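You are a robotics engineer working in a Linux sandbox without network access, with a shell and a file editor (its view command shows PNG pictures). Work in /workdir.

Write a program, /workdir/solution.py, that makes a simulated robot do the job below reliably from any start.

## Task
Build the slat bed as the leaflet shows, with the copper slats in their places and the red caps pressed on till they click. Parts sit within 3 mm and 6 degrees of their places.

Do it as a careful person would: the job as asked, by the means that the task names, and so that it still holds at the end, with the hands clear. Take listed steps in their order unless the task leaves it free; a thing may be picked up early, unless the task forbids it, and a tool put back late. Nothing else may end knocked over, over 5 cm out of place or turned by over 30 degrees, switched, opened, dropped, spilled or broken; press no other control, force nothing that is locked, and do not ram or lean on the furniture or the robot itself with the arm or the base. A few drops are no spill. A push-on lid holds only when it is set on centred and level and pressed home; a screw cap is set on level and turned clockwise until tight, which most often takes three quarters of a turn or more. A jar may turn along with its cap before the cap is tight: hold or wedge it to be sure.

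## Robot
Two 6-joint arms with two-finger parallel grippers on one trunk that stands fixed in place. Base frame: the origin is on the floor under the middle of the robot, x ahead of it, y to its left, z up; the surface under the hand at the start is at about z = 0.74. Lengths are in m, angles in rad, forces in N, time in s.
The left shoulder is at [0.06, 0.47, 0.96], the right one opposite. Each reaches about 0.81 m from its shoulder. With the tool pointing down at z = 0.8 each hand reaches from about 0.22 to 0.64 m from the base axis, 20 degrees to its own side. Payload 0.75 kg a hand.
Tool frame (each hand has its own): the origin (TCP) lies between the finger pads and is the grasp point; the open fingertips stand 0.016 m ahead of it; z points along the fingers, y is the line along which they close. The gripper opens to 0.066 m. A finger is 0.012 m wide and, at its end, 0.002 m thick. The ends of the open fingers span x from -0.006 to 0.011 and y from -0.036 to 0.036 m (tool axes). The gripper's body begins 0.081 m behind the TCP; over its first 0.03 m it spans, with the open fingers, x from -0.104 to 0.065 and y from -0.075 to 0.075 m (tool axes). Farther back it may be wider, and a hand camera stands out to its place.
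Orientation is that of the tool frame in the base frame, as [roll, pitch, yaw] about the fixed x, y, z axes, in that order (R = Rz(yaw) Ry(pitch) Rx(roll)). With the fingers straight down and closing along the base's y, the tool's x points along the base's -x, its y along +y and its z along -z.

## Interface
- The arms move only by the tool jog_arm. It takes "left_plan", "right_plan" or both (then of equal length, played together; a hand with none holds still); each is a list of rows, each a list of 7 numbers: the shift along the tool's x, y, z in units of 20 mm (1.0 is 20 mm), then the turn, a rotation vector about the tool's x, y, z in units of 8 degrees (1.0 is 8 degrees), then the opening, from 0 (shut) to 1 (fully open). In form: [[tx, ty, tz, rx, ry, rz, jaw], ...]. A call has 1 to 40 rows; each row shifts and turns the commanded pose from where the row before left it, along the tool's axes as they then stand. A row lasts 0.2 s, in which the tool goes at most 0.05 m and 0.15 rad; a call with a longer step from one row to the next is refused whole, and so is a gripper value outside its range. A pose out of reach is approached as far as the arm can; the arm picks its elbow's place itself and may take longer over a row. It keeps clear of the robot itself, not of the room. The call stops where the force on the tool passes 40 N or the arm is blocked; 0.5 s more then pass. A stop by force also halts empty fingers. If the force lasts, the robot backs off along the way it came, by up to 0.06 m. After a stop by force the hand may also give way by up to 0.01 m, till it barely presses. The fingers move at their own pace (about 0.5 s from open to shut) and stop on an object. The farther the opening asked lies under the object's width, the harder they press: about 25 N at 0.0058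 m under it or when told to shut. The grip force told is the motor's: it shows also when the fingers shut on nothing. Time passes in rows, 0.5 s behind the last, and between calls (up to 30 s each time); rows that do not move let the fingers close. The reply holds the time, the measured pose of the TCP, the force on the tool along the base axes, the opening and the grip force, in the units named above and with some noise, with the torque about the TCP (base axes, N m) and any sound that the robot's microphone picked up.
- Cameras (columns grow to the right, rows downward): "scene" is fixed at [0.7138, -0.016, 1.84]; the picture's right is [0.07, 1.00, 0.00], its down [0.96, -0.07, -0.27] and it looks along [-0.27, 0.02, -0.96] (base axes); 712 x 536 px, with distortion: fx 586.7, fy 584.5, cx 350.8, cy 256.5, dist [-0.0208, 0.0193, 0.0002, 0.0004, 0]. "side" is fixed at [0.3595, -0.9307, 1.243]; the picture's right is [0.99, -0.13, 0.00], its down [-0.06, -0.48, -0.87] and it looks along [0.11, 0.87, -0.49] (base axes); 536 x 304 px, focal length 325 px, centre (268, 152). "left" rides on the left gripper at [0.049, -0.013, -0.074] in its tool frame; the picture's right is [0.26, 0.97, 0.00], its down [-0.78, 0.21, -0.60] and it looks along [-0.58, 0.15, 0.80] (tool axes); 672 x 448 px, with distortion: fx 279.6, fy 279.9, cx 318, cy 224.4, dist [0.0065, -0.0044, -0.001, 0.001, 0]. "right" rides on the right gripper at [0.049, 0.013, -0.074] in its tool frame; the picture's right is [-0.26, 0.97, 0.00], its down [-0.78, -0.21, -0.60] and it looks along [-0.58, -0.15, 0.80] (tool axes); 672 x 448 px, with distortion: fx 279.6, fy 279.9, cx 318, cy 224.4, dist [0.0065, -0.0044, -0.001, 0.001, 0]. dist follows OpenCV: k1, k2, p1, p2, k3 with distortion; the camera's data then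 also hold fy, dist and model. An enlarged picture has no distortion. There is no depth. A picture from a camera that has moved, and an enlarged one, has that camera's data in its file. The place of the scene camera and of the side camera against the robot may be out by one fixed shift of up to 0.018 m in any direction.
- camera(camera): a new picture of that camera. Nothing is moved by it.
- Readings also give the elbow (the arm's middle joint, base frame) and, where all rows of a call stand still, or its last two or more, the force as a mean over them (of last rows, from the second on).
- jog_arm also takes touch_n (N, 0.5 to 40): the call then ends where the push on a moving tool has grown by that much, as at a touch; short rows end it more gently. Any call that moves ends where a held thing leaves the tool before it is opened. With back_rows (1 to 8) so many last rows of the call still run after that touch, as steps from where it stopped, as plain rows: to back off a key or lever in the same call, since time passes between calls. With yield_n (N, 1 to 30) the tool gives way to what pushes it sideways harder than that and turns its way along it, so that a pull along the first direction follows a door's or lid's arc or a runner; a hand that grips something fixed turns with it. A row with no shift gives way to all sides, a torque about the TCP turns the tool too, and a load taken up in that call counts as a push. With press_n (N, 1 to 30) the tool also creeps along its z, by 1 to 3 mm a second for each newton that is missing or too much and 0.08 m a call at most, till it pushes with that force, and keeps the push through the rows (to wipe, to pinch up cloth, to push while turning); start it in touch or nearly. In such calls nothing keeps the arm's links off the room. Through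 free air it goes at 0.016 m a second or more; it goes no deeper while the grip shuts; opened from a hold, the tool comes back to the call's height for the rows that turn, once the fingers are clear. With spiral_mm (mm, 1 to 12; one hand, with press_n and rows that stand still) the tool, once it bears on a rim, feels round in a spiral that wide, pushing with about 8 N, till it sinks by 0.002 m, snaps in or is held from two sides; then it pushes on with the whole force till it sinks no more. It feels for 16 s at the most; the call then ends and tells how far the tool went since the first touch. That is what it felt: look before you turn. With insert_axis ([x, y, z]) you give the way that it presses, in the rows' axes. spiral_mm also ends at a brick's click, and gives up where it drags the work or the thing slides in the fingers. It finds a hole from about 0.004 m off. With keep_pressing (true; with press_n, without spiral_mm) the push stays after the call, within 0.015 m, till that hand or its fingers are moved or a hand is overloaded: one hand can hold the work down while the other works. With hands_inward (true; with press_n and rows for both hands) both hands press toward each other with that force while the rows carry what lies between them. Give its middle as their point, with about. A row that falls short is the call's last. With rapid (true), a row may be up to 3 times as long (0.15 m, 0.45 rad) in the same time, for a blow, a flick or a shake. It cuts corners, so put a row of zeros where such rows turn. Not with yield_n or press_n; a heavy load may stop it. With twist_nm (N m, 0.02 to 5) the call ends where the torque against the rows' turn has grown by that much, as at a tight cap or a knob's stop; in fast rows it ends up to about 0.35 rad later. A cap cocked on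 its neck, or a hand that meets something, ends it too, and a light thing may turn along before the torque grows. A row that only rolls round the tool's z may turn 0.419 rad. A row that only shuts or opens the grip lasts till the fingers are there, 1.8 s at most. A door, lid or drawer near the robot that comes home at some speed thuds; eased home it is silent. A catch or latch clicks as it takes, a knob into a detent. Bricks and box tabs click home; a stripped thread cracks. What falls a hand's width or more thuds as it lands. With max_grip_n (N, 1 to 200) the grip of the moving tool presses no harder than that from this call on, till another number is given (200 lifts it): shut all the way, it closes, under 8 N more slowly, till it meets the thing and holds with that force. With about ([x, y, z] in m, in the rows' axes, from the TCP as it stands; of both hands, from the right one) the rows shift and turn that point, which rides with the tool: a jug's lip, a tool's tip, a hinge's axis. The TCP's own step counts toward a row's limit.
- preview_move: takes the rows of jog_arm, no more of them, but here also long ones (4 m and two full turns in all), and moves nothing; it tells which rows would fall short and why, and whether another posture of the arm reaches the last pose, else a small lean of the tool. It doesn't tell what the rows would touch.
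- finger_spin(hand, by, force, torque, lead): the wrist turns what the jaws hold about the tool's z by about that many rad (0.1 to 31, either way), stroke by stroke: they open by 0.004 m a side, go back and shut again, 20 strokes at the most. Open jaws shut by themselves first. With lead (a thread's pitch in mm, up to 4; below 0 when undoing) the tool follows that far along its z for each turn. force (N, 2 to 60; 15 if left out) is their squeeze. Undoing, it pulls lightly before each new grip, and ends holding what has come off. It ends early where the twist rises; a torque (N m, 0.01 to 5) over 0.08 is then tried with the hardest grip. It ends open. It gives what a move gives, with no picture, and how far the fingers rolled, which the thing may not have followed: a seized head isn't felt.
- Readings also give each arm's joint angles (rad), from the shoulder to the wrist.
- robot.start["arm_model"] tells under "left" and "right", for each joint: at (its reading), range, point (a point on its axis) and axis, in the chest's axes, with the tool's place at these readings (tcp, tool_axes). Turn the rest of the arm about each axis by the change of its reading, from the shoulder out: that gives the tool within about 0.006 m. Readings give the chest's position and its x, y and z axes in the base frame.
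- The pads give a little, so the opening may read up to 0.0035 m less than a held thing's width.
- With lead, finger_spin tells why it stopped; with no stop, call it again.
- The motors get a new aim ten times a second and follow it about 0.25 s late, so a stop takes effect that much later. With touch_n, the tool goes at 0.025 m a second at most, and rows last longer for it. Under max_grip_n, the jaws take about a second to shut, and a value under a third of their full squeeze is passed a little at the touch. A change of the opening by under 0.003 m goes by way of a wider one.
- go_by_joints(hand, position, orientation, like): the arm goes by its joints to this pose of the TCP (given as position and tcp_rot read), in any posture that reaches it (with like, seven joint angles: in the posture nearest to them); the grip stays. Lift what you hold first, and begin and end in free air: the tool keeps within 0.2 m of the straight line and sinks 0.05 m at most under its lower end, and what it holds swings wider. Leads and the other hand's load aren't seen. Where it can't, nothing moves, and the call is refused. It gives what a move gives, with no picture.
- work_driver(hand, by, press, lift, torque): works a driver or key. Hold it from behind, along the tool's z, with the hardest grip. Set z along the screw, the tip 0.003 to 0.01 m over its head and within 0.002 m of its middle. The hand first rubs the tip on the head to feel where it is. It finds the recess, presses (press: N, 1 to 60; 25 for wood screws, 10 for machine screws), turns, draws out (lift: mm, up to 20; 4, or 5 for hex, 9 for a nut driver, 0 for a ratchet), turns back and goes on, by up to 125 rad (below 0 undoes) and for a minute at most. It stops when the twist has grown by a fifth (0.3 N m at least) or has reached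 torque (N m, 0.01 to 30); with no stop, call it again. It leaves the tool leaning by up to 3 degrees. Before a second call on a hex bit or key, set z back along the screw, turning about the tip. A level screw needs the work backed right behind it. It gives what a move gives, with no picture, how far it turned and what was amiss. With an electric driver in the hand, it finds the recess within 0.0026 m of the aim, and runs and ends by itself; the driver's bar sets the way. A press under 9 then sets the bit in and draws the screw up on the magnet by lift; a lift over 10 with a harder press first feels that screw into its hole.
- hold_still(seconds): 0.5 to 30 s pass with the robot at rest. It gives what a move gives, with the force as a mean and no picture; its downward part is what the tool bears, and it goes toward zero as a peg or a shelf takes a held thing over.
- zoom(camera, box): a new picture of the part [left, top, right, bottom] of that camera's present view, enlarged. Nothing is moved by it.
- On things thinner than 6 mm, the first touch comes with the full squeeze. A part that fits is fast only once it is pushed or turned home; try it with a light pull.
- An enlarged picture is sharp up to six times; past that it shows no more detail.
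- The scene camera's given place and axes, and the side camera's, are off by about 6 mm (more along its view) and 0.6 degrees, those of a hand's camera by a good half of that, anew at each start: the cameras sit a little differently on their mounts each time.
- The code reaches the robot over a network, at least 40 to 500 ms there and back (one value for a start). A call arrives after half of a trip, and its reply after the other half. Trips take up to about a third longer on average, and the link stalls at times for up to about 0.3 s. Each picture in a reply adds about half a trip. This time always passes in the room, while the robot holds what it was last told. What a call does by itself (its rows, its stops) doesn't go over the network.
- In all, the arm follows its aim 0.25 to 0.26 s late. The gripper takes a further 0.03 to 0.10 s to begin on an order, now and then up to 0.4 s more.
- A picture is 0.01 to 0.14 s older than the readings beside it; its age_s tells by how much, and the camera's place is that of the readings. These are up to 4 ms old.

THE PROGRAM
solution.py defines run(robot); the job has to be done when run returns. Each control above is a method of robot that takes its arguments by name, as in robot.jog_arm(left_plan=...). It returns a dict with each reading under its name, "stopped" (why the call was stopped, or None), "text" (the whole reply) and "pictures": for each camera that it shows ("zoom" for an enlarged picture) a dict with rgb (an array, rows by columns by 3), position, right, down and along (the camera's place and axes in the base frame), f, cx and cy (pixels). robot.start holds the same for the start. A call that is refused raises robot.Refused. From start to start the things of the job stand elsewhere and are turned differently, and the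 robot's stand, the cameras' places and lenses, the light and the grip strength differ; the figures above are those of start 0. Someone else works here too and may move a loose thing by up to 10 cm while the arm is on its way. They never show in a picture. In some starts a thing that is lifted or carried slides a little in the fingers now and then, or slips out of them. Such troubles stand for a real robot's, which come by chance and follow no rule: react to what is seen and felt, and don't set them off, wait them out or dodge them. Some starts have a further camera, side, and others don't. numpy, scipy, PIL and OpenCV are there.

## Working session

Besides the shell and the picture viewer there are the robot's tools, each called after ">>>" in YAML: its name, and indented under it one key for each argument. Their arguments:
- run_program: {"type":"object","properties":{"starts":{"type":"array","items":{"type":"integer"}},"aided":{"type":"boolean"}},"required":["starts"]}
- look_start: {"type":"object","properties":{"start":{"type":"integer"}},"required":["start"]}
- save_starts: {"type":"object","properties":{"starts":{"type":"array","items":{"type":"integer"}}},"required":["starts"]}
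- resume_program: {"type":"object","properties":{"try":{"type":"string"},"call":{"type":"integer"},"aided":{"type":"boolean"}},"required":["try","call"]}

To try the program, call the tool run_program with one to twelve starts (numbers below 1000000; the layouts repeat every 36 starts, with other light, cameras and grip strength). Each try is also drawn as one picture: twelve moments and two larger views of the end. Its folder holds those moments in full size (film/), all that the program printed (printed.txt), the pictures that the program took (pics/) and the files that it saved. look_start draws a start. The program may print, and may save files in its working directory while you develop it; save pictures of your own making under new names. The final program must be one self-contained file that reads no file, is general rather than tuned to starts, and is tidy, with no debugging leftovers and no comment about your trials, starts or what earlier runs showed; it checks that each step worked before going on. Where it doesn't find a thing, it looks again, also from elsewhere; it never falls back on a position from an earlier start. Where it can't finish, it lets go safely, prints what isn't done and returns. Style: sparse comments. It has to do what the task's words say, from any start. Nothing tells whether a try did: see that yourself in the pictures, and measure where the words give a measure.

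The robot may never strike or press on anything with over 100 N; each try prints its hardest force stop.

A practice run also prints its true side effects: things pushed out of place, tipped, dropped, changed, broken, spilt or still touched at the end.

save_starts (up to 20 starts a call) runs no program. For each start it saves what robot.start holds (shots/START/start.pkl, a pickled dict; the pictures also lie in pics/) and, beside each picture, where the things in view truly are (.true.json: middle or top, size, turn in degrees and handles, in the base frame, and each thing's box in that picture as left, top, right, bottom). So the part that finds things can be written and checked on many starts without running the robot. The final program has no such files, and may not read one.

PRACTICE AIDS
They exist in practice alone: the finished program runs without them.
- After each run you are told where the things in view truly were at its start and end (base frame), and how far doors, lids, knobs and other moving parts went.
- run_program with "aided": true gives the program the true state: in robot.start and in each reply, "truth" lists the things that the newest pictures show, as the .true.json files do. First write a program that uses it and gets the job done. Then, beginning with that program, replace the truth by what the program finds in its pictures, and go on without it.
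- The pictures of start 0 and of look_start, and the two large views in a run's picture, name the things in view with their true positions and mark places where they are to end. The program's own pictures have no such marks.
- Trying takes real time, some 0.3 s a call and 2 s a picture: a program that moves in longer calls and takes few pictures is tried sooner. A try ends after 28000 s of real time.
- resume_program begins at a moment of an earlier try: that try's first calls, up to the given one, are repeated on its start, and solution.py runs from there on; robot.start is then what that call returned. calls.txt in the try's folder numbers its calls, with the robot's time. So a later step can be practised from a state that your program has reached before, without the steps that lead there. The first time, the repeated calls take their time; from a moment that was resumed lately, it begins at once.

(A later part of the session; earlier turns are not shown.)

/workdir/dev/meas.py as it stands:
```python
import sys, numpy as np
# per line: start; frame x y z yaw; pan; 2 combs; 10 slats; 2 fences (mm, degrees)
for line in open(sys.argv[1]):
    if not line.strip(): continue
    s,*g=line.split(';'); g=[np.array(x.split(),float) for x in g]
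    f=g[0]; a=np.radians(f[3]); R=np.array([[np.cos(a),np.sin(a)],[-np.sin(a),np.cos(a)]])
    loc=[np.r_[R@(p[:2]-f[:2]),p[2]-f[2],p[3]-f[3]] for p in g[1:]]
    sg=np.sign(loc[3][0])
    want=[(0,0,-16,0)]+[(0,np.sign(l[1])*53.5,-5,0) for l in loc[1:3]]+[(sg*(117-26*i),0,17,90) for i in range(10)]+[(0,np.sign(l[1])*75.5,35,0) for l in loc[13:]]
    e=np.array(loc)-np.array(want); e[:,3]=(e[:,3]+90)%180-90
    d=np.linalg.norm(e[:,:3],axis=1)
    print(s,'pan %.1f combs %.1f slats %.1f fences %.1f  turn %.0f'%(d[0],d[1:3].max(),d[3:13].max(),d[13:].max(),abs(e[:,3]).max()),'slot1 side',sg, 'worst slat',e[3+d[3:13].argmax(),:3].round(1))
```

>>> run_program:
  starts: [3026,3028,3030,3032,3035,3037,3041,3047,3049,3051,3055,3057]

```text
start 3026: the program ran to its end; ended at 1690 s after 638 calls; force stops 0; side effects: none; picture: runs/050_start3026/film.png
truly, at the start (base frame, m): slat frame middle [0.506, -0.059, 0.773], turned 1.0 degrees; slag pan middle [0.57, -0.442, 0.755], turned 1.0 degrees; slat comb middle [0.514, -0.253, 0.768], turned 1.0 degrees; slat comb middle [0.514, -0.283, 0.768], turned 1.0 degrees; steel slat middle [0.515, 0.273, 0.769], turned 2.0 degrees; steel slat middle [0.515, 0.247, 0.769], turned 2.0 degrees; copper slat middle [0.511, 0.377, 0.769], turned 2.0 degrees; steel slat middle [0.516, 0.221, 0.769], turned 2.0 degrees; copper slat middle [0.512, 0.351, 0.769], turned 2.0 degrees; copper slat middle [0.513, 0.325, 0.769], turned 2.0 degrees; steel slat middle [0.517, 0.195, 0.769], turned 2.0 degrees; copper slat middle [0.514, 0.299, 0.769], turned 2.0 degrees; steel slat middle [0.518, 0.169, 0.769], turned 2.0 degrees; steel slat middle [0.519, 0.143, 0.769], turned 2.0 degrees; fence middle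 [0.515, -0.326, 0.763], turned 1.0 degrees; fence middle [0.516, -0.371, 0.763], turned 1.0 degrees
truly, at the end (base frame, m): slat frame middle [0.428, 0.008, 0.773], turned 4.0 degrees; slag pan middle [0.427, 0.009, 0.757], turned 4.0 degrees; slat comb middle [0.423, 0.061, 0.768], turned 4.0 degrees; slat comb middle [0.431, -0.046, 0.768], turned 4.0 degrees; steel slat middle [0.544, 0.016, 0.79], turned -86.0 degrees; steel slat middle [0.518, 0.015, 0.79], turned -86.0 degrees; copper slat middle [0.492, 0.012, 0.79], turned 94.0 degrees; steel slat middle [0.466, 0.011, 0.79], turned -86.0 degrees; copper slat middle [0.44, 0.009, 0.79], turned -86.0 degrees; copper slat middle [0.415, 0.006, 0.79], turned -86.0 degrees; steel slat middle [0.389, 0.004, 0.79], turned -86.0 degrees; copper slat middle [0.362, 0.004, 0.79], turned -86.0 degrees; steel slat middle [0.337, 0.0, 0.79], turned -86.0 degrees; steel slat middle [0.31, 0.0, 0.79], turned -86.0 degrees; fence middle [0.422, 0.084, 0.808], turned 4.0 degrees; fence middle [0.433, -0.068, 0.808], turned 4.0 degrees
The slat bed is built.

start 3028: the program ran to its end; ended at 1402 s after 661 calls; force stops 0; side effects: none; picture: runs/050_start3028/film.png
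truly, at the start (base frame, m): slat frame middle [0.563, 0.027, 0.773], turned 170.0 degrees; slag pan middle [0.66, -0.342, 0.755], turned 12.0 degrees; slat comb middle [0.571, -0.166, 0.768], turned 12.0 degrees; slat comb middle [0.577, -0.195, 0.768], turned 12.0 degrees; steel slat middle [0.569, 0.388, 0.769], turned -19.0 degrees; steel slat middle [0.56, 0.363, 0.769], turned -19.0 degrees; copper slat middle [0.602, 0.487, 0.769], turned -19.0 degrees; steel slat middle [0.552, 0.339, 0.769], turned -19.0 degrees; copper slat middle [0.593, 0.462, 0.769], turned -19.0 degrees; copper slat middle [0.585, 0.437, 0.769], turned -19.0 degrees; steel slat middle [0.544, 0.314, 0.769], turned -19.0 degrees; copper slat middle [0.577, 0.413, 0.769], turned -19.0 degrees; steel slat middle [0.536, 0.289, 0.769], turned -19.0 degrees; steel slat middle [0.527, 0.265, 0.769], turned -19.0 degrees; fence middle [0.585, -0.237, 0.763], turned 12.0 degrees; fence middle [0.594, -0.281, 0.763], turned 12.0 degrees
truly, at the end (base frame, m): slat frame middle [0.432, 0.026, 0.771], turned 180.0 degrees; slag pan middle [0.433, 0.026, 0.755], turned -1.0 degrees; slat comb middle [0.431, 0.08, 0.767], turned 180.0 degrees; slat comb middle [0.431, -0.028, 0.767], turned 0.0 degrees; steel slat middle [0.548, 0.026, 0.79], turned -90.0 degrees; steel slat middle [0.522, 0.026, 0.79], turned -90.0 degrees; copper slat middle [0.496, 0.026, 0.789], turned -91.0 degrees; steel slat middle [0.47, 0.027, 0.789], turned -90.0 degrees; copper slat middle [0.444, 0.026, 0.788], turned -90.0 degrees; copper slat middle [0.418, 0.025, 0.788], turned -90.0 degrees; steel slat middle [0.392, 0.026, 0.787], turned -90.0 degrees; copper slat middle [0.366, 0.025, 0.787], turned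 -90.0 degrees; steel slat middle [0.34, 0.025, 0.786], turned -90.0 degrees; steel slat middle [0.314, 0.025, 0.786], turned -90.0 degrees; fence middle [0.431, 0.102, 0.806], turned 180.0 degrees; fence middle [0.432, -0.05, 0.806], turned 0.0 degrees
The slat bed is built.

start 3030: the program ran to its end; ended at 407 s after 186 calls; force stops 12, the hardest at 40 N; side effects: none; picture: runs/050_start3030/film.png
truly, at the start (base frame, m): slat frame middle [0.547, 0.045, 0.773], turned -142.0 degrees; slag pan middle [0.637, -0.357, 0.755], turned 0.0 degrees; slat comb middle [0.585, -0.167, 0.768], turned 0.0 degrees; slat comb middle [0.585, -0.197, 0.768], turned 0.0 degrees; steel slat middle [0.588, 0.379, 0.769], turned 0.0 degrees; steel slat middle [0.588, 0.353, 0.769], turned 0.0 degrees; copper slat middle [0.587, 0.483, 0.769], turned 0.0 degrees; steel slat middle [0.588, 0.327, 0.769], turned 0.0 degrees; copper slat middle [0.587, 0.457, 0.769], turned 0.0 degrees; copper slat middle [0.588, 0.431, 0.769], turned 0.0 degrees; steel slat middle [0.589, 0.301, 0.769], turned 0.0 degrees; copper slat middle [0.588, 0.405, 0.769], turned 0.0 degrees; steel slat middle [0.589, 0.275, 0.769], turned 0.0 degrees; steel slat middle [0.589, 0.249, 0.769], turned 0.0 degrees; fence middle [0.585, -0.24, 0.763], turned 0.0 degrees; fence middle [0.585, -0.285, 0.763], turned 0.0 degrees
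truly, at the end (base frame, m): slat frame middle [0.458, 0.045, 0.773], turned -142.0 degrees; slag pan middle [0.457, 0.044, 0.757], turned 38.0 degrees; slat comb middle [0.38, 0.057, 0.776], turned 41.0 degrees; slat comb middle [0.585, -0.197, 0.768], turned 0.0 degrees; steel slat middle [0.588, 0.379, 0.769], turned 0.0 degrees; steel slat middle [0.588, 0.353, 0.769], turned 0.0 degrees; copper slat middle [0.587, 0.483, 0.769], turned 0.0 degrees; steel slat middle [0.588, 0.327, 0.769], turned 0.0 degrees; copper slat middle [0.587, 0.457, 0.769], turned 0.0 degrees; copper slat middle [0.588, 0.431, 0.769], turned 0.0 degrees; steel slat middle [0.589, 0.301, 0.769], turned 0.0 degrees; copper slat middle [0.588, 0.405, 0.769], turned 0.0 degrees; steel slat middle [0.589, 0.275, 0.769], turned 0.0 degrees; steel slat middle [0.589, 0.249, 0.769], turned 0.0 degrees; fence middle [0.585, -0.24, 0.763], turned 0.0 degrees; fence middle [0.585, -0.285, 0.763], turned 0.0 degrees
Stopped: stopped in row 7 (right hand): the force on the tool passed its limit at 40 N (the readings are from after the stop); the commanded pose is now the measured one. Not in place: comb, comb, copper slat, copper slat, copper slat, copper slat, steel slat, steel slat, steel slat, steel slat, steel slat, steel slat, fence, fence, cap, cap, cap, cap.

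start 3032: the program ran to its end; ended at 1466 s after 685 calls; force stops 0; side effects: none; picture: runs/050_start3032/film.png
truly, at the start (base frame, m): slat frame middle [0.573, 0.019, 0.773], turned -10.0 degrees; slag pan middle [0.606, -0.394, 0.755], turned -1.0 degrees; slat comb middle [0.558, -0.203, 0.768], turned -1.0 degrees; slat comb middle [0.557, -0.233, 0.768], turned -1.0 degrees; steel slat middle [0.557, 0.323, 0.769], turned -8.0 degrees; steel slat middle [0.554, 0.298, 0.769], turned -8.0 degrees; copper slat middle [0.572, 0.426, 0.769], turned -8.0 degrees; steel slat middle [0.55, 0.272, 0.769], turned -8.0 degrees; copper slat middle [0.568, 0.401, 0.769], turned -8.0 degrees; copper slat middle [0.564, 0.375, 0.769], turned -8.0 degrees; steel slat middle [0.546, 0.246, 0.769], turned -8.0 degrees; copper slat middle [0.561, 0.349, 0.769], turned -8.0 degrees; steel slat middle [0.543, 0.22, 0.769], turned -8.0 degrees; steel slat middle [0.539, 0.195, 0.769], turned -8.0 degrees; fence middle [0.556, -0.276, 0.763], turned -1.0 degrees; fence middle [0.555, -0.321, 0.763], turned -1.0 degrees
truly, at the end (base frame, m): slat frame middle [0.412, 0.029, 0.771], turned -1.0 degrees; slag pan middle [0.411, 0.03, 0.755], turned 180.0 degrees; slat comb middle [0.412, 0.083, 0.767], turned 180.0 degrees; slat comb middle [0.411, -0.025, 0.767], turned -1.0 degrees; steel slat middle [0.529, 0.029, 0.79], turned -91.0 degrees; steel slat middle [0.502, 0.028, 0.79], turned -91.0 degrees; copper slat middle [0.477, 0.029, 0.789], turned -91.0 degrees; steel slat middle [0.45, 0.03, 0.789], turned -91.0 degrees; copper slat middle [0.424, 0.03, 0.788], turned -91.0 degrees; copper slat middle [0.398, 0.03, 0.788],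 turned -90.0 degrees; steel slat middle [0.373, 0.03, 0.788], turned -91.0 degrees; copper slat middle [0.346, 0.03, 0.787], turned -91.0 degrees; steel slat middle [0.32, 0.03, 0.787], turned -91.0 degrees; steel slat middle [0.294, 0.03, 0.787], turned -91.0 degrees; fence middle [0.412, 0.105, 0.806], turned 180.0 degrees; fence middle [0.411, -0.046, 0.806], turned -1.0 degrees
The slat bed is built.

start 3035: the program ran to its end; ended at 554 s after 220 calls; force stops 0; side effects: none; picture: runs/050_start3035/film.png
truly, at the start (base frame, m): slat frame middle [0.512, -0.102, 0.773], turned -92.0 degrees; slag pan middle [0.554, -0.516, 0.755], turned -4.0 degrees; slat comb middle [0.515, -0.323, 0.768], turned -4.0 degrees; slat comb middle [0.513, -0.353, 0.768], turned -4.0 degrees; steel slat middle [0.538, 0.238, 0.769], turned 10.0 degrees; steel slat middle [0.543, 0.213, 0.769], turned 10.0 degrees; copper slat middle [0.52, 0.341, 0.769], turned 10.0 degrees; steel slat middle [0.547, 0.187, 0.769], turned 10.0 degrees; copper slat middle [0.525, 0.315, 0.769], turned 10.0 degrees; copper slat middle [0.529, 0.289, 0.769], turned 10.0 degrees; steel slat middle [0.552, 0.161, 0.769], turned 10.0 degrees; copper slat middle [0.534, 0.264, 0.769], turned 10.0 degrees; steel slat middle [0.556, 0.136, 0.769], turned 10.0 degrees; steel slat middle [0.561, 0.11, 0.769], turned 10.0 degrees; fence middle [0.51, -0.396, 0.763], turned -4.0 degrees; fence middle [0.507, -0.441, 0.763], turned -4.0 degrees
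truly, at the end (base frame, m): slat frame middle [0.402, -0.092, 0.773], turned -92.0 degrees; slag pan middle [0.402, -0.091, 0.757], turned 88.0 degrees; slat comb middle [0.348, -0.09, 0.768], turned 88.0 degrees; slat comb middle [0.456, -0.093, 0.769], turned 88.0 degrees; steel slat middle [0.538, 0.238, 0.769], turned 10.0 degrees; steel slat middle [0.543, 0.213, 0.769], turned 10.0 degrees; copper slat middle [0.52, 0.341, 0.769], turned 10.0 degrees; steel slat middle [0.547, 0.187, 0.769], turned 10.0 degrees; copper slat middle [0.525, 0.315, 0.769], turned 10.0 degrees; copper slat middle [0.531, 0.29, 0.769], turned 10.0 degrees; steel slat middle [0.552, 0.161, 0.769], turned 10.0 degrees; copper slat middle [0.399, -0.157, 0.79], turned 178.0 degrees; steel slat middle [0.556, 0.136, 0.769], turned 10.0 degrees; steel slat middle [0.561, 0.11, 0.769], turned 10.0 degrees; fence middle [0.51, -0.396, 0.763], turned -4.0 degrees; fence middle [0.507, -0.441, 0.763], turned -4.0 degrees
Stopped: the arms are in each other's way. Not in place: copper slat, copper slat, copper slat, steel slat, steel slat, steel slat, steel slat, steel slat, steel slat, fence, fence, cap, cap, cap, cap.

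start 3037: the program ran to its end; ended at 1646 s after 669 calls; force stops 0; side effects: none; picture: runs/050_start3037/film.png
truly, at the start (base frame, m): slat frame middle [0.466, 0.006, 0.773], turned 177.0 degrees; slag pan middle [0.537, -0.457, 0.755], turned 0.0 degrees; slat comb middle [0.485, -0.267, 0.768], turned 0.0 degrees; slat comb middle [0.485, -0.297, 0.768], turned 0.0 degrees; steel slat middle [0.473, 0.273, 0.769], turned -1.0 degrees; steel slat middle [0.472, 0.247, 0.769], turned -1.0 degrees; copper slat middle [0.474, 0.377, 0.769], turned -1.0 degrees; steel slat middle [0.472, 0.221, 0.769], turned -1.0 degrees; copper slat middle [0.473, 0.351, 0.769], turned -1.0 degrees; copper slat middle [0.473, 0.325, 0.769], turned -1.0 degrees; steel slat middle [0.472, 0.195, 0.769], turned -1.0 degrees; copper slat middle [0.473, 0.299, 0.769], turned -1.0 degrees; steel slat middle [0.471, 0.169, 0.769], turned -1.0 degrees; steel slat middle [0.471, 0.143, 0.769], turned -1.0 degrees; fence middle [0.485, -0.34, 0.763], turned 0.0 degrees; fence middle [0.485, -0.385, 0.763], turned 0.0 degrees
truly, at the end (base frame, m): slat frame middle [0.406, 0.015, 0.773], turned 177.0 degrees; slag pan middle [0.407, 0.015, 0.757], turned 177.0 degrees; slat comb middle [0.409, 0.069, 0.768], turned 177.0 degrees; slat comb middle [0.404, -0.039, 0.768], turned -3.0 degrees; steel slat middle [0.523, 0.009, 0.79], turned 87.0 degrees; steel slat middle [0.497, 0.011, 0.79], turned 87.0 degrees; copper slat middle [0.471, 0.013, 0.79], turned 87.0 degrees; steel slat middle [0.445, 0.014, 0.79], turned 87.0 degrees; copper slat middle [0.419, 0.015, 0.79], turned -93.0 degrees; copper slat middle [0.393, 0.016, 0.79], turned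 -93.0 degrees; steel slat middle [0.367, 0.017, 0.79], turned -93.0 degrees; copper slat middle [0.341, 0.018, 0.79], turned -93.0 degrees; steel slat middle [0.315, 0.02, 0.79], turned -93.0 degrees; steel slat middle [0.289, 0.021, 0.79], turned -93.0 degrees; fence middle [0.41, 0.09, 0.808], turned -3.0 degrees; fence middle [0.403, -0.06, 0.808], turned -3.0 degrees
The slat bed is built.

start 3041: the program ran to its end; ended at 1298 s after 654 calls; force stops 0; side effects: none; picture: runs/050_start3041/film.png
truly, at the start (base frame, m): slat frame middle [0.489, 0.002, 0.773], turned -90.0 degrees; slag pan middle [0.487, -0.407, 0.755], turned 0.0 degrees; slat comb middle [0.435, -0.217, 0.768], turned 0.0 degrees; slat comb middle [0.435, -0.247, 0.768], turned 0.0 degrees; steel slat middle [0.411, 0.333, 0.769], turned -5.0 degrees; steel slat middle [0.408, 0.307, 0.769], turned -5.0 degrees; copper slat middle [0.42, 0.436, 0.769], turned -5.0 degrees; steel slat middle [0.406, 0.281, 0.769], turned -5.0 degrees; copper slat middle [0.418, 0.411, 0.769], turned -5.0 degrees; copper slat middle [0.415, 0.385, 0.769], turned -5.0 degrees; steel slat middle [0.404, 0.255, 0.769], turned -5.0 degrees; copper slat middle [0.413, 0.359, 0.769], turned -5.0 degrees; steel slat middle [0.402, 0.229, 0.769], turned -5.0 degrees; steel slat middle [0.399, 0.203, 0.769], turned -5.0 degrees; fence middle [0.435, -0.29, 0.763], turned 0.0 degrees; fence middle [0.435, -0.335, 0.763], turned 0.0 degrees
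truly, at the end (base frame, m): slat frame middle [0.379, 0.002, 0.773], turned -90.0 degrees; slag pan middle [0.38, 0.003, 0.757], turned 90.0 degrees; slat comb middle [0.325, 0.003, 0.768], turned 90.0 degrees; slat comb middle [0.433, 0.003, 0.768], turned 90.0 degrees; steel slat middle [0.38, 0.119, 0.79], turned 0.0 degrees; steel slat middle [0.38, 0.094, 0.79], turned 0.0 degrees; copper slat middle [0.38, 0.067, 0.79], turned 0.0 degrees; steel slat middle [0.38, 0.042, 0.79], turned 0.0 degrees; copper slat middle [0.379, 0.015, 0.79], turned 0.0 degrees; copper slat middle [0.379, -0.011, 0.79], turned 180.0 degrees; steel slat middle [0.378, -0.037, 0.79], turned 180.0 degrees; copper slat middle [0.378, -0.062, 0.79], turned 180.0 degrees; steel slat middle [0.377, -0.089, 0.79], turned 180.0 degrees; steel slat middle [0.379, -0.114, 0.79], turned 0.0 degrees; fence middle [0.303, 0.004, 0.808], turned 90.0 degrees; fence middle [0.455, 0.001, 0.808], turned -90.0 degrees
The slat bed is built.

start 3047: the program ran to its end; ended at 1487 s after 618 calls; force stops 0; side effects: none; picture: runs/050_start3047/film.png
truly, at the start (base frame, m): slat frame middle [0.421, -0.092, 0.773], turned 172.0 degrees; slag pan middle [0.514, -0.504, 0.755], turned 0.0 degrees; slat comb middle [0.463, -0.314, 0.768], turned 0.0 degrees; slat comb middle [0.463, -0.344, 0.768], turned 0.0 degrees; steel slat middle [0.437, 0.231, 0.769], turned 19.0 degrees; steel slat middle [0.446, 0.206, 0.769], turned 19.0 degrees; copper slat middle [0.404, 0.329, 0.769], turned 19.0 degrees; steel slat middle [0.454, 0.182, 0.769], turned 19.0 degrees; copper slat middle [0.412, 0.305, 0.769], turned 19.0 degrees; copper slat middle [0.421, 0.28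, 0.769], turned 19.0 degrees; steel slat middle [0.463, 0.157, 0.769], turned 19.0 degrees; copper slat middle [0.429, 0.256, 0.769], turned 19.0 degrees; steel slat middle [0.471, 0.132, 0.769], turned 19.0 degrees; steel slat middle [0.479, 0.108, 0.769], turned 19.0 degrees; fence middle [0.463, -0.387, 0.763], turned 0.0 degrees; fence middle [0.462, -0.432, 0.763], turned 0.0 degrees
truly, at the end (base frame, m): slat frame middle [0.421, -0.092, 0.773], turned 172.0 degrees; slag pan middle [0.421, -0.091, 0.757], turned -8.0 degrees; slat comb middle [0.429, -0.038, 0.768], turned -8.0 degrees; slat comb middle [0.414, -0.145, 0.768], turned -8.0 degrees; steel slat middle [0.537, -0.108, 0.79], turned 82.0 degrees; steel slat middle [0.511, -0.105, 0.79], turned 82.0 degrees; copper slat middle [0.486, -0.101, 0.79], turned 82.0 degrees; steel slat middle [0.46, -0.098, 0.79], turned -98.0 degrees; copper slat middle [0.434, -0.093, 0.79], turned 82.0 degrees; copper slat middle [0.408, -0.089, 0.79], turned 82.0 degrees; steel slat middle [0.382, -0.086, 0.79], turned 82.0 degrees; copper slat middle [0.357, -0.084, 0.79], turned 82.0 degrees; steel slat middle [0.331, -0.079, 0.79], turned 82.0 degrees; steel slat middle [0.305, -0.075, 0.79], turned 82.0 degrees; fence middle [0.431, -0.017, 0.808], turned 172.0 degrees; fence middle [0.411, -0.167, 0.808], turned -8.0 degrees
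The slat bed is built.

start 3049: the program ran to its end; ended at 1236 s after 567 calls; force stops 0; side effects: none; picture: runs/050_start3049/film.png
truly, at the start (base frame, m): slat frame middle [0.484, -0.092, 0.773], turned 179.0 degrees; slag pan middle [0.487, -0.557, 0.755], turned 0.0 degrees; slat comb middle [0.435, -0.367, 0.768], turned 0.0 degrees; slat comb middle [0.435, -0.397, 0.768], turned 0.0 degrees; steel slat middle [0.46, 0.177, 0.769], turned -2.0 degrees; steel slat middle [0.459, 0.151, 0.769], turned -2.0 degrees; copper slat middle [0.463, 0.281, 0.769], turned -2.0 degrees; steel slat middle [0.458, 0.125, 0.769], turned -2.0 degrees; copper slat middle [0.462, 0.255, 0.769], turned -2.0 degrees; copper slat middle [0.461, 0.229, 0.769], turned -2.0 degrees; steel slat middle [0.457, 0.099, 0.769], turned -2.0 degrees; copper slat middle [0.46, 0.203, 0.769], turned -2.0 degrees; steel slat middle [0.456, 0.073, 0.769], turned -2.0 degrees; steel slat middle [0.455, 0.047, 0.769], turned -2.0 degrees; fence middle [0.435, -0.44, 0.763], turned 0.0 degrees; fence middle [0.435, -0.485, 0.763], turned 0.0 degrees
truly, at the end (base frame, m): slat frame middle [0.374, -0.083, 0.773], turned 179.0 degrees; slag pan middle [0.374, -0.082, 0.757], turned -2.0 degrees; slat comb middle [0.375, -0.029, 0.768], turned -1.0 degrees; slat comb middle [0.373, -0.137, 0.768], turned -1.0 degrees; steel slat middle [0.491, -0.085, 0.79], turned -91.0 degrees; steel slat middle [0.465, -0.084, 0.79], turned -91.0 degrees; copper slat middle [0.439, -0.084, 0.79], turned 89.0 degrees; steel slat middle [0.413, -0.083, 0.79], turned -91.0 degrees; copper slat middle [0.387, -0.083, 0.79], turned 89.0 degrees; copper slat middle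 [0.361, -0.083, 0.79], turned 89.0 degrees; steel slat middle [0.336, -0.083, 0.79], turned -91.0 degrees; copper slat middle [0.309, -0.082, 0.79], turned -91.0 degrees; steel slat middle [0.283, -0.081, 0.79], turned -91.0 degrees; steel slat middle [0.257, -0.08, 0.79], turned -91.0 degrees; fence middle [0.376, -0.008, 0.808], turned -1.0 degrees; fence middle [0.373, -0.159, 0.808], turned -1.0 degrees
The slat bed is built.

start 3051: the program ran to its end; ended at 1455 s after 697 calls; force stops 0; side effects: none; picture: runs/050_start3051/film.png
truly, at the start (base frame, m): slat frame middle [0.538, -0.05, 0.773], turned -88.0 degrees; slag pan middle [0.565, -0.448, 0.755], turned 0.0 degrees; slat comb middle [0.511, -0.259, 0.768], turned 0.0 degrees; slat comb middle [0.512, -0.289, 0.768], turned 0.0 degrees; steel slat middle [0.488, 0.288, 0.769], turned 3.0 degrees; steel slat middle [0.489, 0.262, 0.769], turned 3.0 degrees; copper slat middle [0.483, 0.392, 0.769], turned 3.0 degrees; steel slat middle [0.49, 0.236, 0.769], turned 3.0 degrees; copper slat middle [0.484, 0.366, 0.769], turned 3.0 degrees; copper slat middle [0.485, 0.34, 0.769], turned 3.0 degrees; steel slat middle [0.491, 0.21, 0.769], turned 3.0 degrees; copper slat middle [0.487, 0.314, 0.769], turned 3.0 degrees; steel slat middle [0.493, 0.184, 0.769], turned 3.0 degrees; steel slat middle [0.494, 0.158, 0.769], turned 3.0 degrees; fence middle [0.512, -0.332, 0.763], turned 0.0 degrees; fence middle [0.512, -0.377, 0.763], turned 0.0 degrees
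truly, at the end (base frame, m): slat frame middle [0.378, -0.041, 0.773], turned -88.0 degrees; slag pan middle [0.378, -0.041, 0.757], turned 92.0 degrees; slat comb middle [0.432, -0.039, 0.768], turned -88.0 degrees; slat comb middle [0.324, -0.043, 0.768], turned 92.0 degrees; steel slat middle [0.381, -0.158, 0.79], turned 2.0 degrees; steel slat middle [0.381, -0.132, 0.79], turned 2.0 degrees; copper slat middle [0.38, -0.106, 0.79], turned 1.0 degrees; steel slat middle [0.379, -0.08, 0.79], turned 2.0 degrees; copper slat middle [0.378, -0.054, 0.79], turned -178.0 degrees; copper slat middle [0.377, -0.028, 0.79], turned 2.0 degrees; steel slat middle [0.377, -0.002, 0.79], turned 2.0 degrees; copper slat middle [0.376, 0.024, 0.79], turned 2.0 degrees; steel slat middle [0.375, 0.05, 0.79], turned 2.0 degrees; steel slat middle [0.374, 0.076, 0.79], turned 2.0 degrees; fence middle [0.455, -0.039, 0.808], turned 92.0 degrees; fence middle [0.302, -0.043, 0.808], turned 92.0 degrees
The slat bed is built.

start 3055: the program ran to its end; ended at 1462 s after 638 calls; force stops 0; side effects: none; picture: runs/050_start3055/film.png
truly, at the start (base frame, m): slat frame middle [0.522, -0.249, 0.773], turned -89.0 degrees; slag pan middle [0.386, -0.772, 0.75], turned 178.0 degrees; slat comb middle [0.485, -0.467, 0.768], turned 0.0 degrees; slat comb middle [0.485, -0.497, 0.768], turned 0.0 degrees; steel slat middle [0.48, 0.084, 0.769], turned -2.0 degrees; steel slat middle [0.479, 0.058, 0.769], turned -2.0 degrees; copper slat middle [0.485, 0.188, 0.769], turned -2.0 degrees; steel slat middle [0.478, 0.032, 0.769], turned -2.0 degrees; copper slat middle [0.484, 0.162, 0.769], turned -2.0 degrees; copper slat middle [0.482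, 0.136, 0.769], turned -2.0 degrees; steel slat middle [0.477, 0.006, 0.769], turned -2.0 degrees; copper slat middle [0.481, 0.11, 0.769], turned -2.0 degrees; steel slat middle [0.476, -0.02, 0.769], turned -2.0 degrees; steel slat middle [0.475, -0.045, 0.769], turned -2.0 degrees; fence middle [0.485, -0.54, 0.763], turned 0.0 degrees; fence middle [0.485, -0.585, 0.763], turned 0.0 degrees
truly, at the end (base frame, m): slat frame middle [0.522, -0.249, 0.773], turned -89.0 degrees; slag pan middle [0.521, -0.249, 0.757], turned -88.0 degrees; slat comb middle [0.576, -0.248, 0.768], turned 91.0 degrees; slat comb middle [0.468, -0.25, 0.768], turned 91.0 degrees; steel slat middle [0.525, -0.366, 0.79], turned 1.0 degrees; steel slat middle [0.525, -0.34, 0.79], turned -179.0 degrees; copper slat middle [0.524, -0.314, 0.79], turned 1.0 degrees; steel slat middle [0.522, -0.288, 0.79], turned 2.0 degrees; copper slat middle [0.522, -0.262, 0.79], turned -179.0 degrees; copper slat middle [0.522, -0.236, 0.79], turned -179.0 degrees; steel slat middle [0.52, -0.21, 0.79], turned 1.0 degrees; copper slat middle [0.52, -0.184, 0.79], turned -179.0 degrees; steel slat middle [0.519, -0.159, 0.79], turned 1.0 degrees; steel slat middle [0.518, -0.132, 0.79], turned 1.0 degrees; fence middle [0.598, -0.248, 0.808], turned -89.0 degrees; fence middle [0.446, -0.251, 0.808], turned 91.0 degrees
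The slat bed is built.

start 3057: the program ran to its end; ended at 1779 s after 681 calls; force stops 0; side effects: none; picture: runs/050_start3057/film.png
truly, at the start (base frame, m): slat frame middle [0.518, -0.019, 0.773], turned 15.0 degrees; slag pan middle [0.542, -0.447, 0.755], turned -1.0 degrees; slat comb middle [0.492, -0.257, 0.768], turned -1.0 degrees; slat comb middle [0.491, -0.287, 0.768], turned -1.0 degrees; steel slat middle [0.529, 0.288, 0.769], turned -8.0 degrees; steel slat middle [0.525, 0.262, 0.769], turned -8.0 degrees; copper slat middle [0.544, 0.39, 0.769], turned -8.0 degrees; steel slat middle [0.521, 0.236, 0.769], turned -8.0 degrees; copper slat middle [0.54, 0.365, 0.769], turned -8.0 degrees; copper slat middle [0.536, 0.339, 0.769], turned -8.0 degrees; steel slat middle [0.517, 0.21, 0.769], turned -8.0 degrees; copper slat middle [0.532, 0.313, 0.769], turned -8.0 degrees; steel slat middle [0.513, 0.185, 0.769], turned -8.0 degrees; steel slat middle [0.51, 0.159, 0.769], turned -8.0 degrees; fence middle [0.571, -0.566, 0.758], turned 10.0 degrees; fence middle [0.491, -0.375, 0.763], turned -1.0 degrees
truly, at the end (base frame, m): slat frame middle [0.416, -0.019, 0.773], turned 15.0 degrees; slag pan middle [0.416, -0.019, 0.757], turned 15.0 degrees; slat comb middle [0.401, 0.032, 0.768], turned 15.0 degrees; slat comb middle [0.43, -0.072, 0.768], turned 15.0 degrees; steel slat middle [0.528, 0.011, 0.79], turned -75.0 degrees; steel slat middle [0.503, 0.005, 0.79], turned -75.0 degrees; copper slat middle [0.478, -0.003, 0.79], turned 105.0 degrees; steel slat middle [0.453, -0.008, 0.79], turned -75.0 degrees; copper slat middle [0.428, -0.016, 0.79], turned -75.0 degrees; copper slat middle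 [0.403, -0.023, 0.79], turned -75.0 degrees; steel slat middle [0.378, -0.03, 0.79], turned -75.0 degrees; copper slat middle [0.352, -0.036, 0.79], turned -75.0 degrees; steel slat middle [0.328, -0.044, 0.79], turned -75.0 degrees; steel slat middle [0.303, -0.05, 0.79], turned -75.0 degrees; fence middle [0.435, -0.093, 0.808], turned 15.0 degrees; fence middle [0.396, 0.054, 0.808], turned -165.0 degrees
The slat bed is built.
```

```bash
cd /workdir && cat > dev/end050.txt <<'E'
3026;428 8 773 4;427 9 757 4;423 61 768 4;431 -46 768 4;544 16 790 -86;518 15 790 -86;492 12 790 94;466 11 790 -86;440 9 790 -86;415 6 790 -86;389 4 790 -86;362 4 790 -86;337 0 790 -86;310 0 790 -86;422 84 808 4;433 -68 808 4
3028;432 26 771 180;433 26 755 -1;431 80 767 180;431 -28 767 0;548 26 790 -90;522 26 790 -90;496 26 789 -91;470 27 789 -90;444 26 788 -90;418 25 788 -90;392 26 787 -90;366 25 787 -90;340 25 786 -90;314 25 786 -90;431 102 806 180;432 -50 806 0
3032;412 29 771 -1;411 30 755 180;412 83 767 180;411 -25 767 -1;529 29 790 -91;502 28 790 -91;477 29 789 -91;450 30 789 -91;424 30 788 -91;398 30 788 -90;373 30 788 -91;346 30 787 -91;320 30 787 -91;294 30 787 -91;412 105 806 180;411 -46 806 -1
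3037;406 15 773 177;407 15 757 177;409 69 768 177;404 -39 768 -3;523 9 790 87;497 11 790 87;471 13 790 87;445 14 790 87;419 15 790 -93;393 16 790 -93;367 17 790 -93;341 18 790 -93;315 20 790 -93;289 21 790 -93;410 90 808 -3;403 -60 808 -3
3041;379 2 773 -90;380 3 757 90;325 3 768 90;433 3 768 90;380 119 790 0;380 94 790 0;380 67 790 0;380 42 790 0;379 15 790 0;379 -11 790 180;378 -37 790 180;378 -62 790 180;377 -89 790 180;379 -114 790 0;303 4 808 90;455 1 808 -90
3047;421 -92 773 172;421 -91 757 -8;429 -38 768 -8;414 -145 768 -8;537 -108 790 82;511 -105 790 82;486 -101 790 82;460 -98 790 -98;434 -93 790 82;408 -89 790 82;382 -86 790 82;357 -84 790 82;331 -79 790 82;305 -75 790 82;431 -17 808 172;411 -167 808 -8
3049;374 -83 773 179;374 -82 757 -2;375 -29 768 -1;373 -137 768 -1;491 -85 790 -91;465 -84 790 -91;439 -84 790 89;413 -83 790 -91;387 -83 790 89;361 -83 790 89;336 -83 790 -91;309 -82 790 -91;283 -81 790 -91;257 -80 790 -91;376 -8 808 -1;373 -159 808 -1
3051;378 -41 773 -88;378 -41 757 92;432 -39 768 -88;324 -43 768 92;381 -158 790 2;381 -132 790 2;380 -106 790 1;379 -80 790 2;378 -54 790 -178;377 -28 790 2;377 -2 790 2;376 24 790 2;375 50 790 2;374 76 790 2;455 -39 808 92;302 -43 808 92
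3055;522 -249 773 -89;521 -249 757 -88;576 -248 768 91;468 -250 768 91;525 -366 790 1;525 -340 790 -179;524 -314 790 1;522 -288 790 2;522 -262 790 -179;522 -236 790 -179;520 -210 790 1;520 -184 790 -179;519 -159 790 1;518 -132 790 1;598 -248 808 -89;446 -251 808 91
3057;416 -19 773 15;416 -19 757 15;401 32 768 15;430 -72 768 15;528 11 790 -75;503 5 790 -75;478 -3 790 105;453 -8 790 -75;428 -16 790 -75;403 -23 790 -75;378 -30 790 -75;352 -36 790 -75;328 -44 790 -75;303 -50 790 -75;435 -93 808 15;396 54 808 -165
E
python dev/meas.py dev/end050.txt; ls src dev; wc -l src/*; tail -60 runs/050_start3030/calls.txt | tr '\n' ';'; echo; tail -40 runs/050_start3035/calls.txt | tr '\n' ';'
```

```text
3026 pan 1.4 combs 1.3 slats 1.7 fences 1.0  turn 0 slot1 side 1.0 worst slat [-0.3 -1.6  0. ]
3028 pan 1.0 combs 1.5 slats 2.4 fences 1.1  turn 1 slot1 side -1.0 worst slat [ 1.  1. -2.]
3032 pan 1.4 combs 1.5 slats 2.9 fences 1.4  turn 1 slot1 side 1.0 worst slat [-0.  2.  2.]
3037 pan 1.0 combs 1.0 slats 1.4 fences 1.0  turn 0 slot1 side -1.0 worst slat [-0.  -1.4  0. ]
3041 pan 1.4 combs 1.1 slats 2.0 fences 2.1  turn 0 slot1 side -1.0 worst slat [ 0. -2.  0.]
3047 pan 1.0 combs 1.2 slats 1.2 fences 0.6  turn 0 slot1 side -1.0 worst slat [ 0.3 -1.2  0. ]
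3049 pan 1.0 combs 0.5 slats 1.2 fences 0.8  turn 1 slot1 side -1.0 worst slat [-1.   0.7  0. ]
3051 pan 0.0 combs 0.5 slats 1.1 fences 1.7  turn 1 slot1 side 1.0 worst slat [ 0.  -1.1  0. ]
3055 pan 1.0 combs 0.5 slats 2.0 fences 0.9  turn 1 slot1 side 1.0 worst slat [-0.1 -2.   0. ]
3057 pan 0.0 combs 1.3 slats 1.5 fences 1.2  turn 0 slot1 side 1.0 worst slat [-0.5 -1.4  0. ]
dev:
__pycache__
an1.py
band.py
build.sh
calls.py
cams.py
caps.pkl
core.py
crop.py
ctl.py
dbg.sh
dq.sh
dry.py
ed.py
edges.pkl
end044.txt
end049.txt
end050.txt
ends.py
final_044.py
final_046.py
final_049.py
geo.py
hid.py
hv.py
inject_len.py
kin.py
lay.py
lg.sh
lib0.py
meas.py
mont.py
plot.py
probe.py
raw.py
rect.py
resume.txt
shapefit.py
shares.py
solution_wrapper.py
src_023
src_026
src_028
src_030
src_033
src_037
src_043
src_046
src_049
st.py
t.py
t10.py
t11.py
t12.py
t13.py
t14.py
t2.py
t20.py
t21.py
t22.py
t23.py
t24.py
t25.py
t26.py
t27.py
t28.py
t29.py
t3.py
t30.py
t31.py
t4.py
t40.py
t41.py
t42.py
t43.py
t44.py
t5.py
t50.py
t51.py
t52.py
t53.py
t54.py
t55.py
t56.py
t57.py
t58.py
t59.py
t6.py
t60.py
t61.py
t62.py
t7.py
t70.py
t71.py
t72.py
t73.py
t74.py
t75.py
t8.py
t9.py
unused.py
vis.py
wide.py
wrap.py
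x1.py
x_body.py
x_drop.py
x_pivot.py

src:
a_geometry.py
b_vision.py
c_arm.py
d_cell.py
e_job.py
   440 src/a_geometry.py
   438 src/b_vision.py
   302 src/c_arm.py
   205 src/d_cell.py
   908 src/e_job.py
  2293 total
127 299.4 s camera;128 302.6 s jog_arm;129 303.8 s hold_still;130 304.0 s zoom;131 305.8 s hold_still;132 306.0 s camera;133 309.1 s jog_arm;134 310.4 s hold_still;135 310.6 s zoom;136 312.3 s hold_still;137 312.5 s camera;138 315.6 s jog_arm;139 316.8 s hold_still;140 317.0 s zoom;141 318.9 s hold_still;142 319.1 s camera;143 321.8 s jog_arm;144 323.0 s hold_still;145 323.2 s zoom;146 325.0 s hold_still;147 325.2 s camera;148 327.9 s jog_arm;149 329.1 s hold_still;150 329.3 s zoom;151 331.2 s hold_still;152 331.4 s camera;153 334.1 s jog_arm;154 335.3 s hold_still;155 335.5 s zoom;156 337.6 s hold_still;157 337.8 s camera;158 340.2 s jog_arm;159 348.9 s jog_arm;160 353.1 s jog_arm;161 355.2 s jog_arm;162 357.1 s jog_arm;163 359.8 s jog_arm;164 361.7 s jog_arm;165 363.2 s jog_arm;166 365.1 s jog_arm;167 366.5 s jog_arm;168 368.4 s jog_arm;169 370.5 s jog_arm;170 372.4 s jog_arm;171 373.6 s jog_arm;172 375.5 s jog_arm;173 377.5 s jog_arm;174 379.4 s jog_arm;175 380.8 s jog_arm;176 382.7 s jog_arm;177 384.1 s jog_arm;178 386.0 s jog_arm;179 388.2 s jog_arm;180 389.9 s jog_arm;181 391.4 s jog_arm;182 393.3 s jog_arm;183 402.5 s jog_arm;184 405.2 s jog_arm;185 406.1 s go_by_joints;186 407.0 s go_by_joints;
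181 438.7 s zoom;182 440.1 s hold_still;183 440.2 s camera;184 442.6 s jog_arm;185 443.7 s hold_still;186 443.8 s zoom;187 445.4 s hold_still;188 445.5 s camera;189 447.2 s jog_arm;190 449.3 s jog_arm;191 452.4 s jog_arm;192 454.4 s jog_arm;193 454.5 s zoom;194 454.9 s camera;195 461.4 s jog_arm;196 461.5 s camera;197 465.6 s jog_arm;198 467.3 s jog_arm;199 476.0 s jog_arm;200 478.3 s jog_arm;201 483.9 s jog_arm;202 485.1 s hold_still;203 485.2 s camera;204 489.2 s jog_arm;205 490.7 s jog_arm;206 493.0 s jog_arm;207 495.4 s jog_arm;208 497.7 s jog_arm;209 500.2 s jog_arm;210 502.5 s jog_arm;211 505.0 s jog_arm;212 507.3 s jog_arm;213 519.0 s jog_arm;214 525.0 s jog_arm;215 533.8 s jog_arm;216 536.4 s jog_arm;217 538.1 s jog_arm;218 541.1 s jog_arm;219 550.2 s jog_arm;220 554.2 s jog_arm;
```

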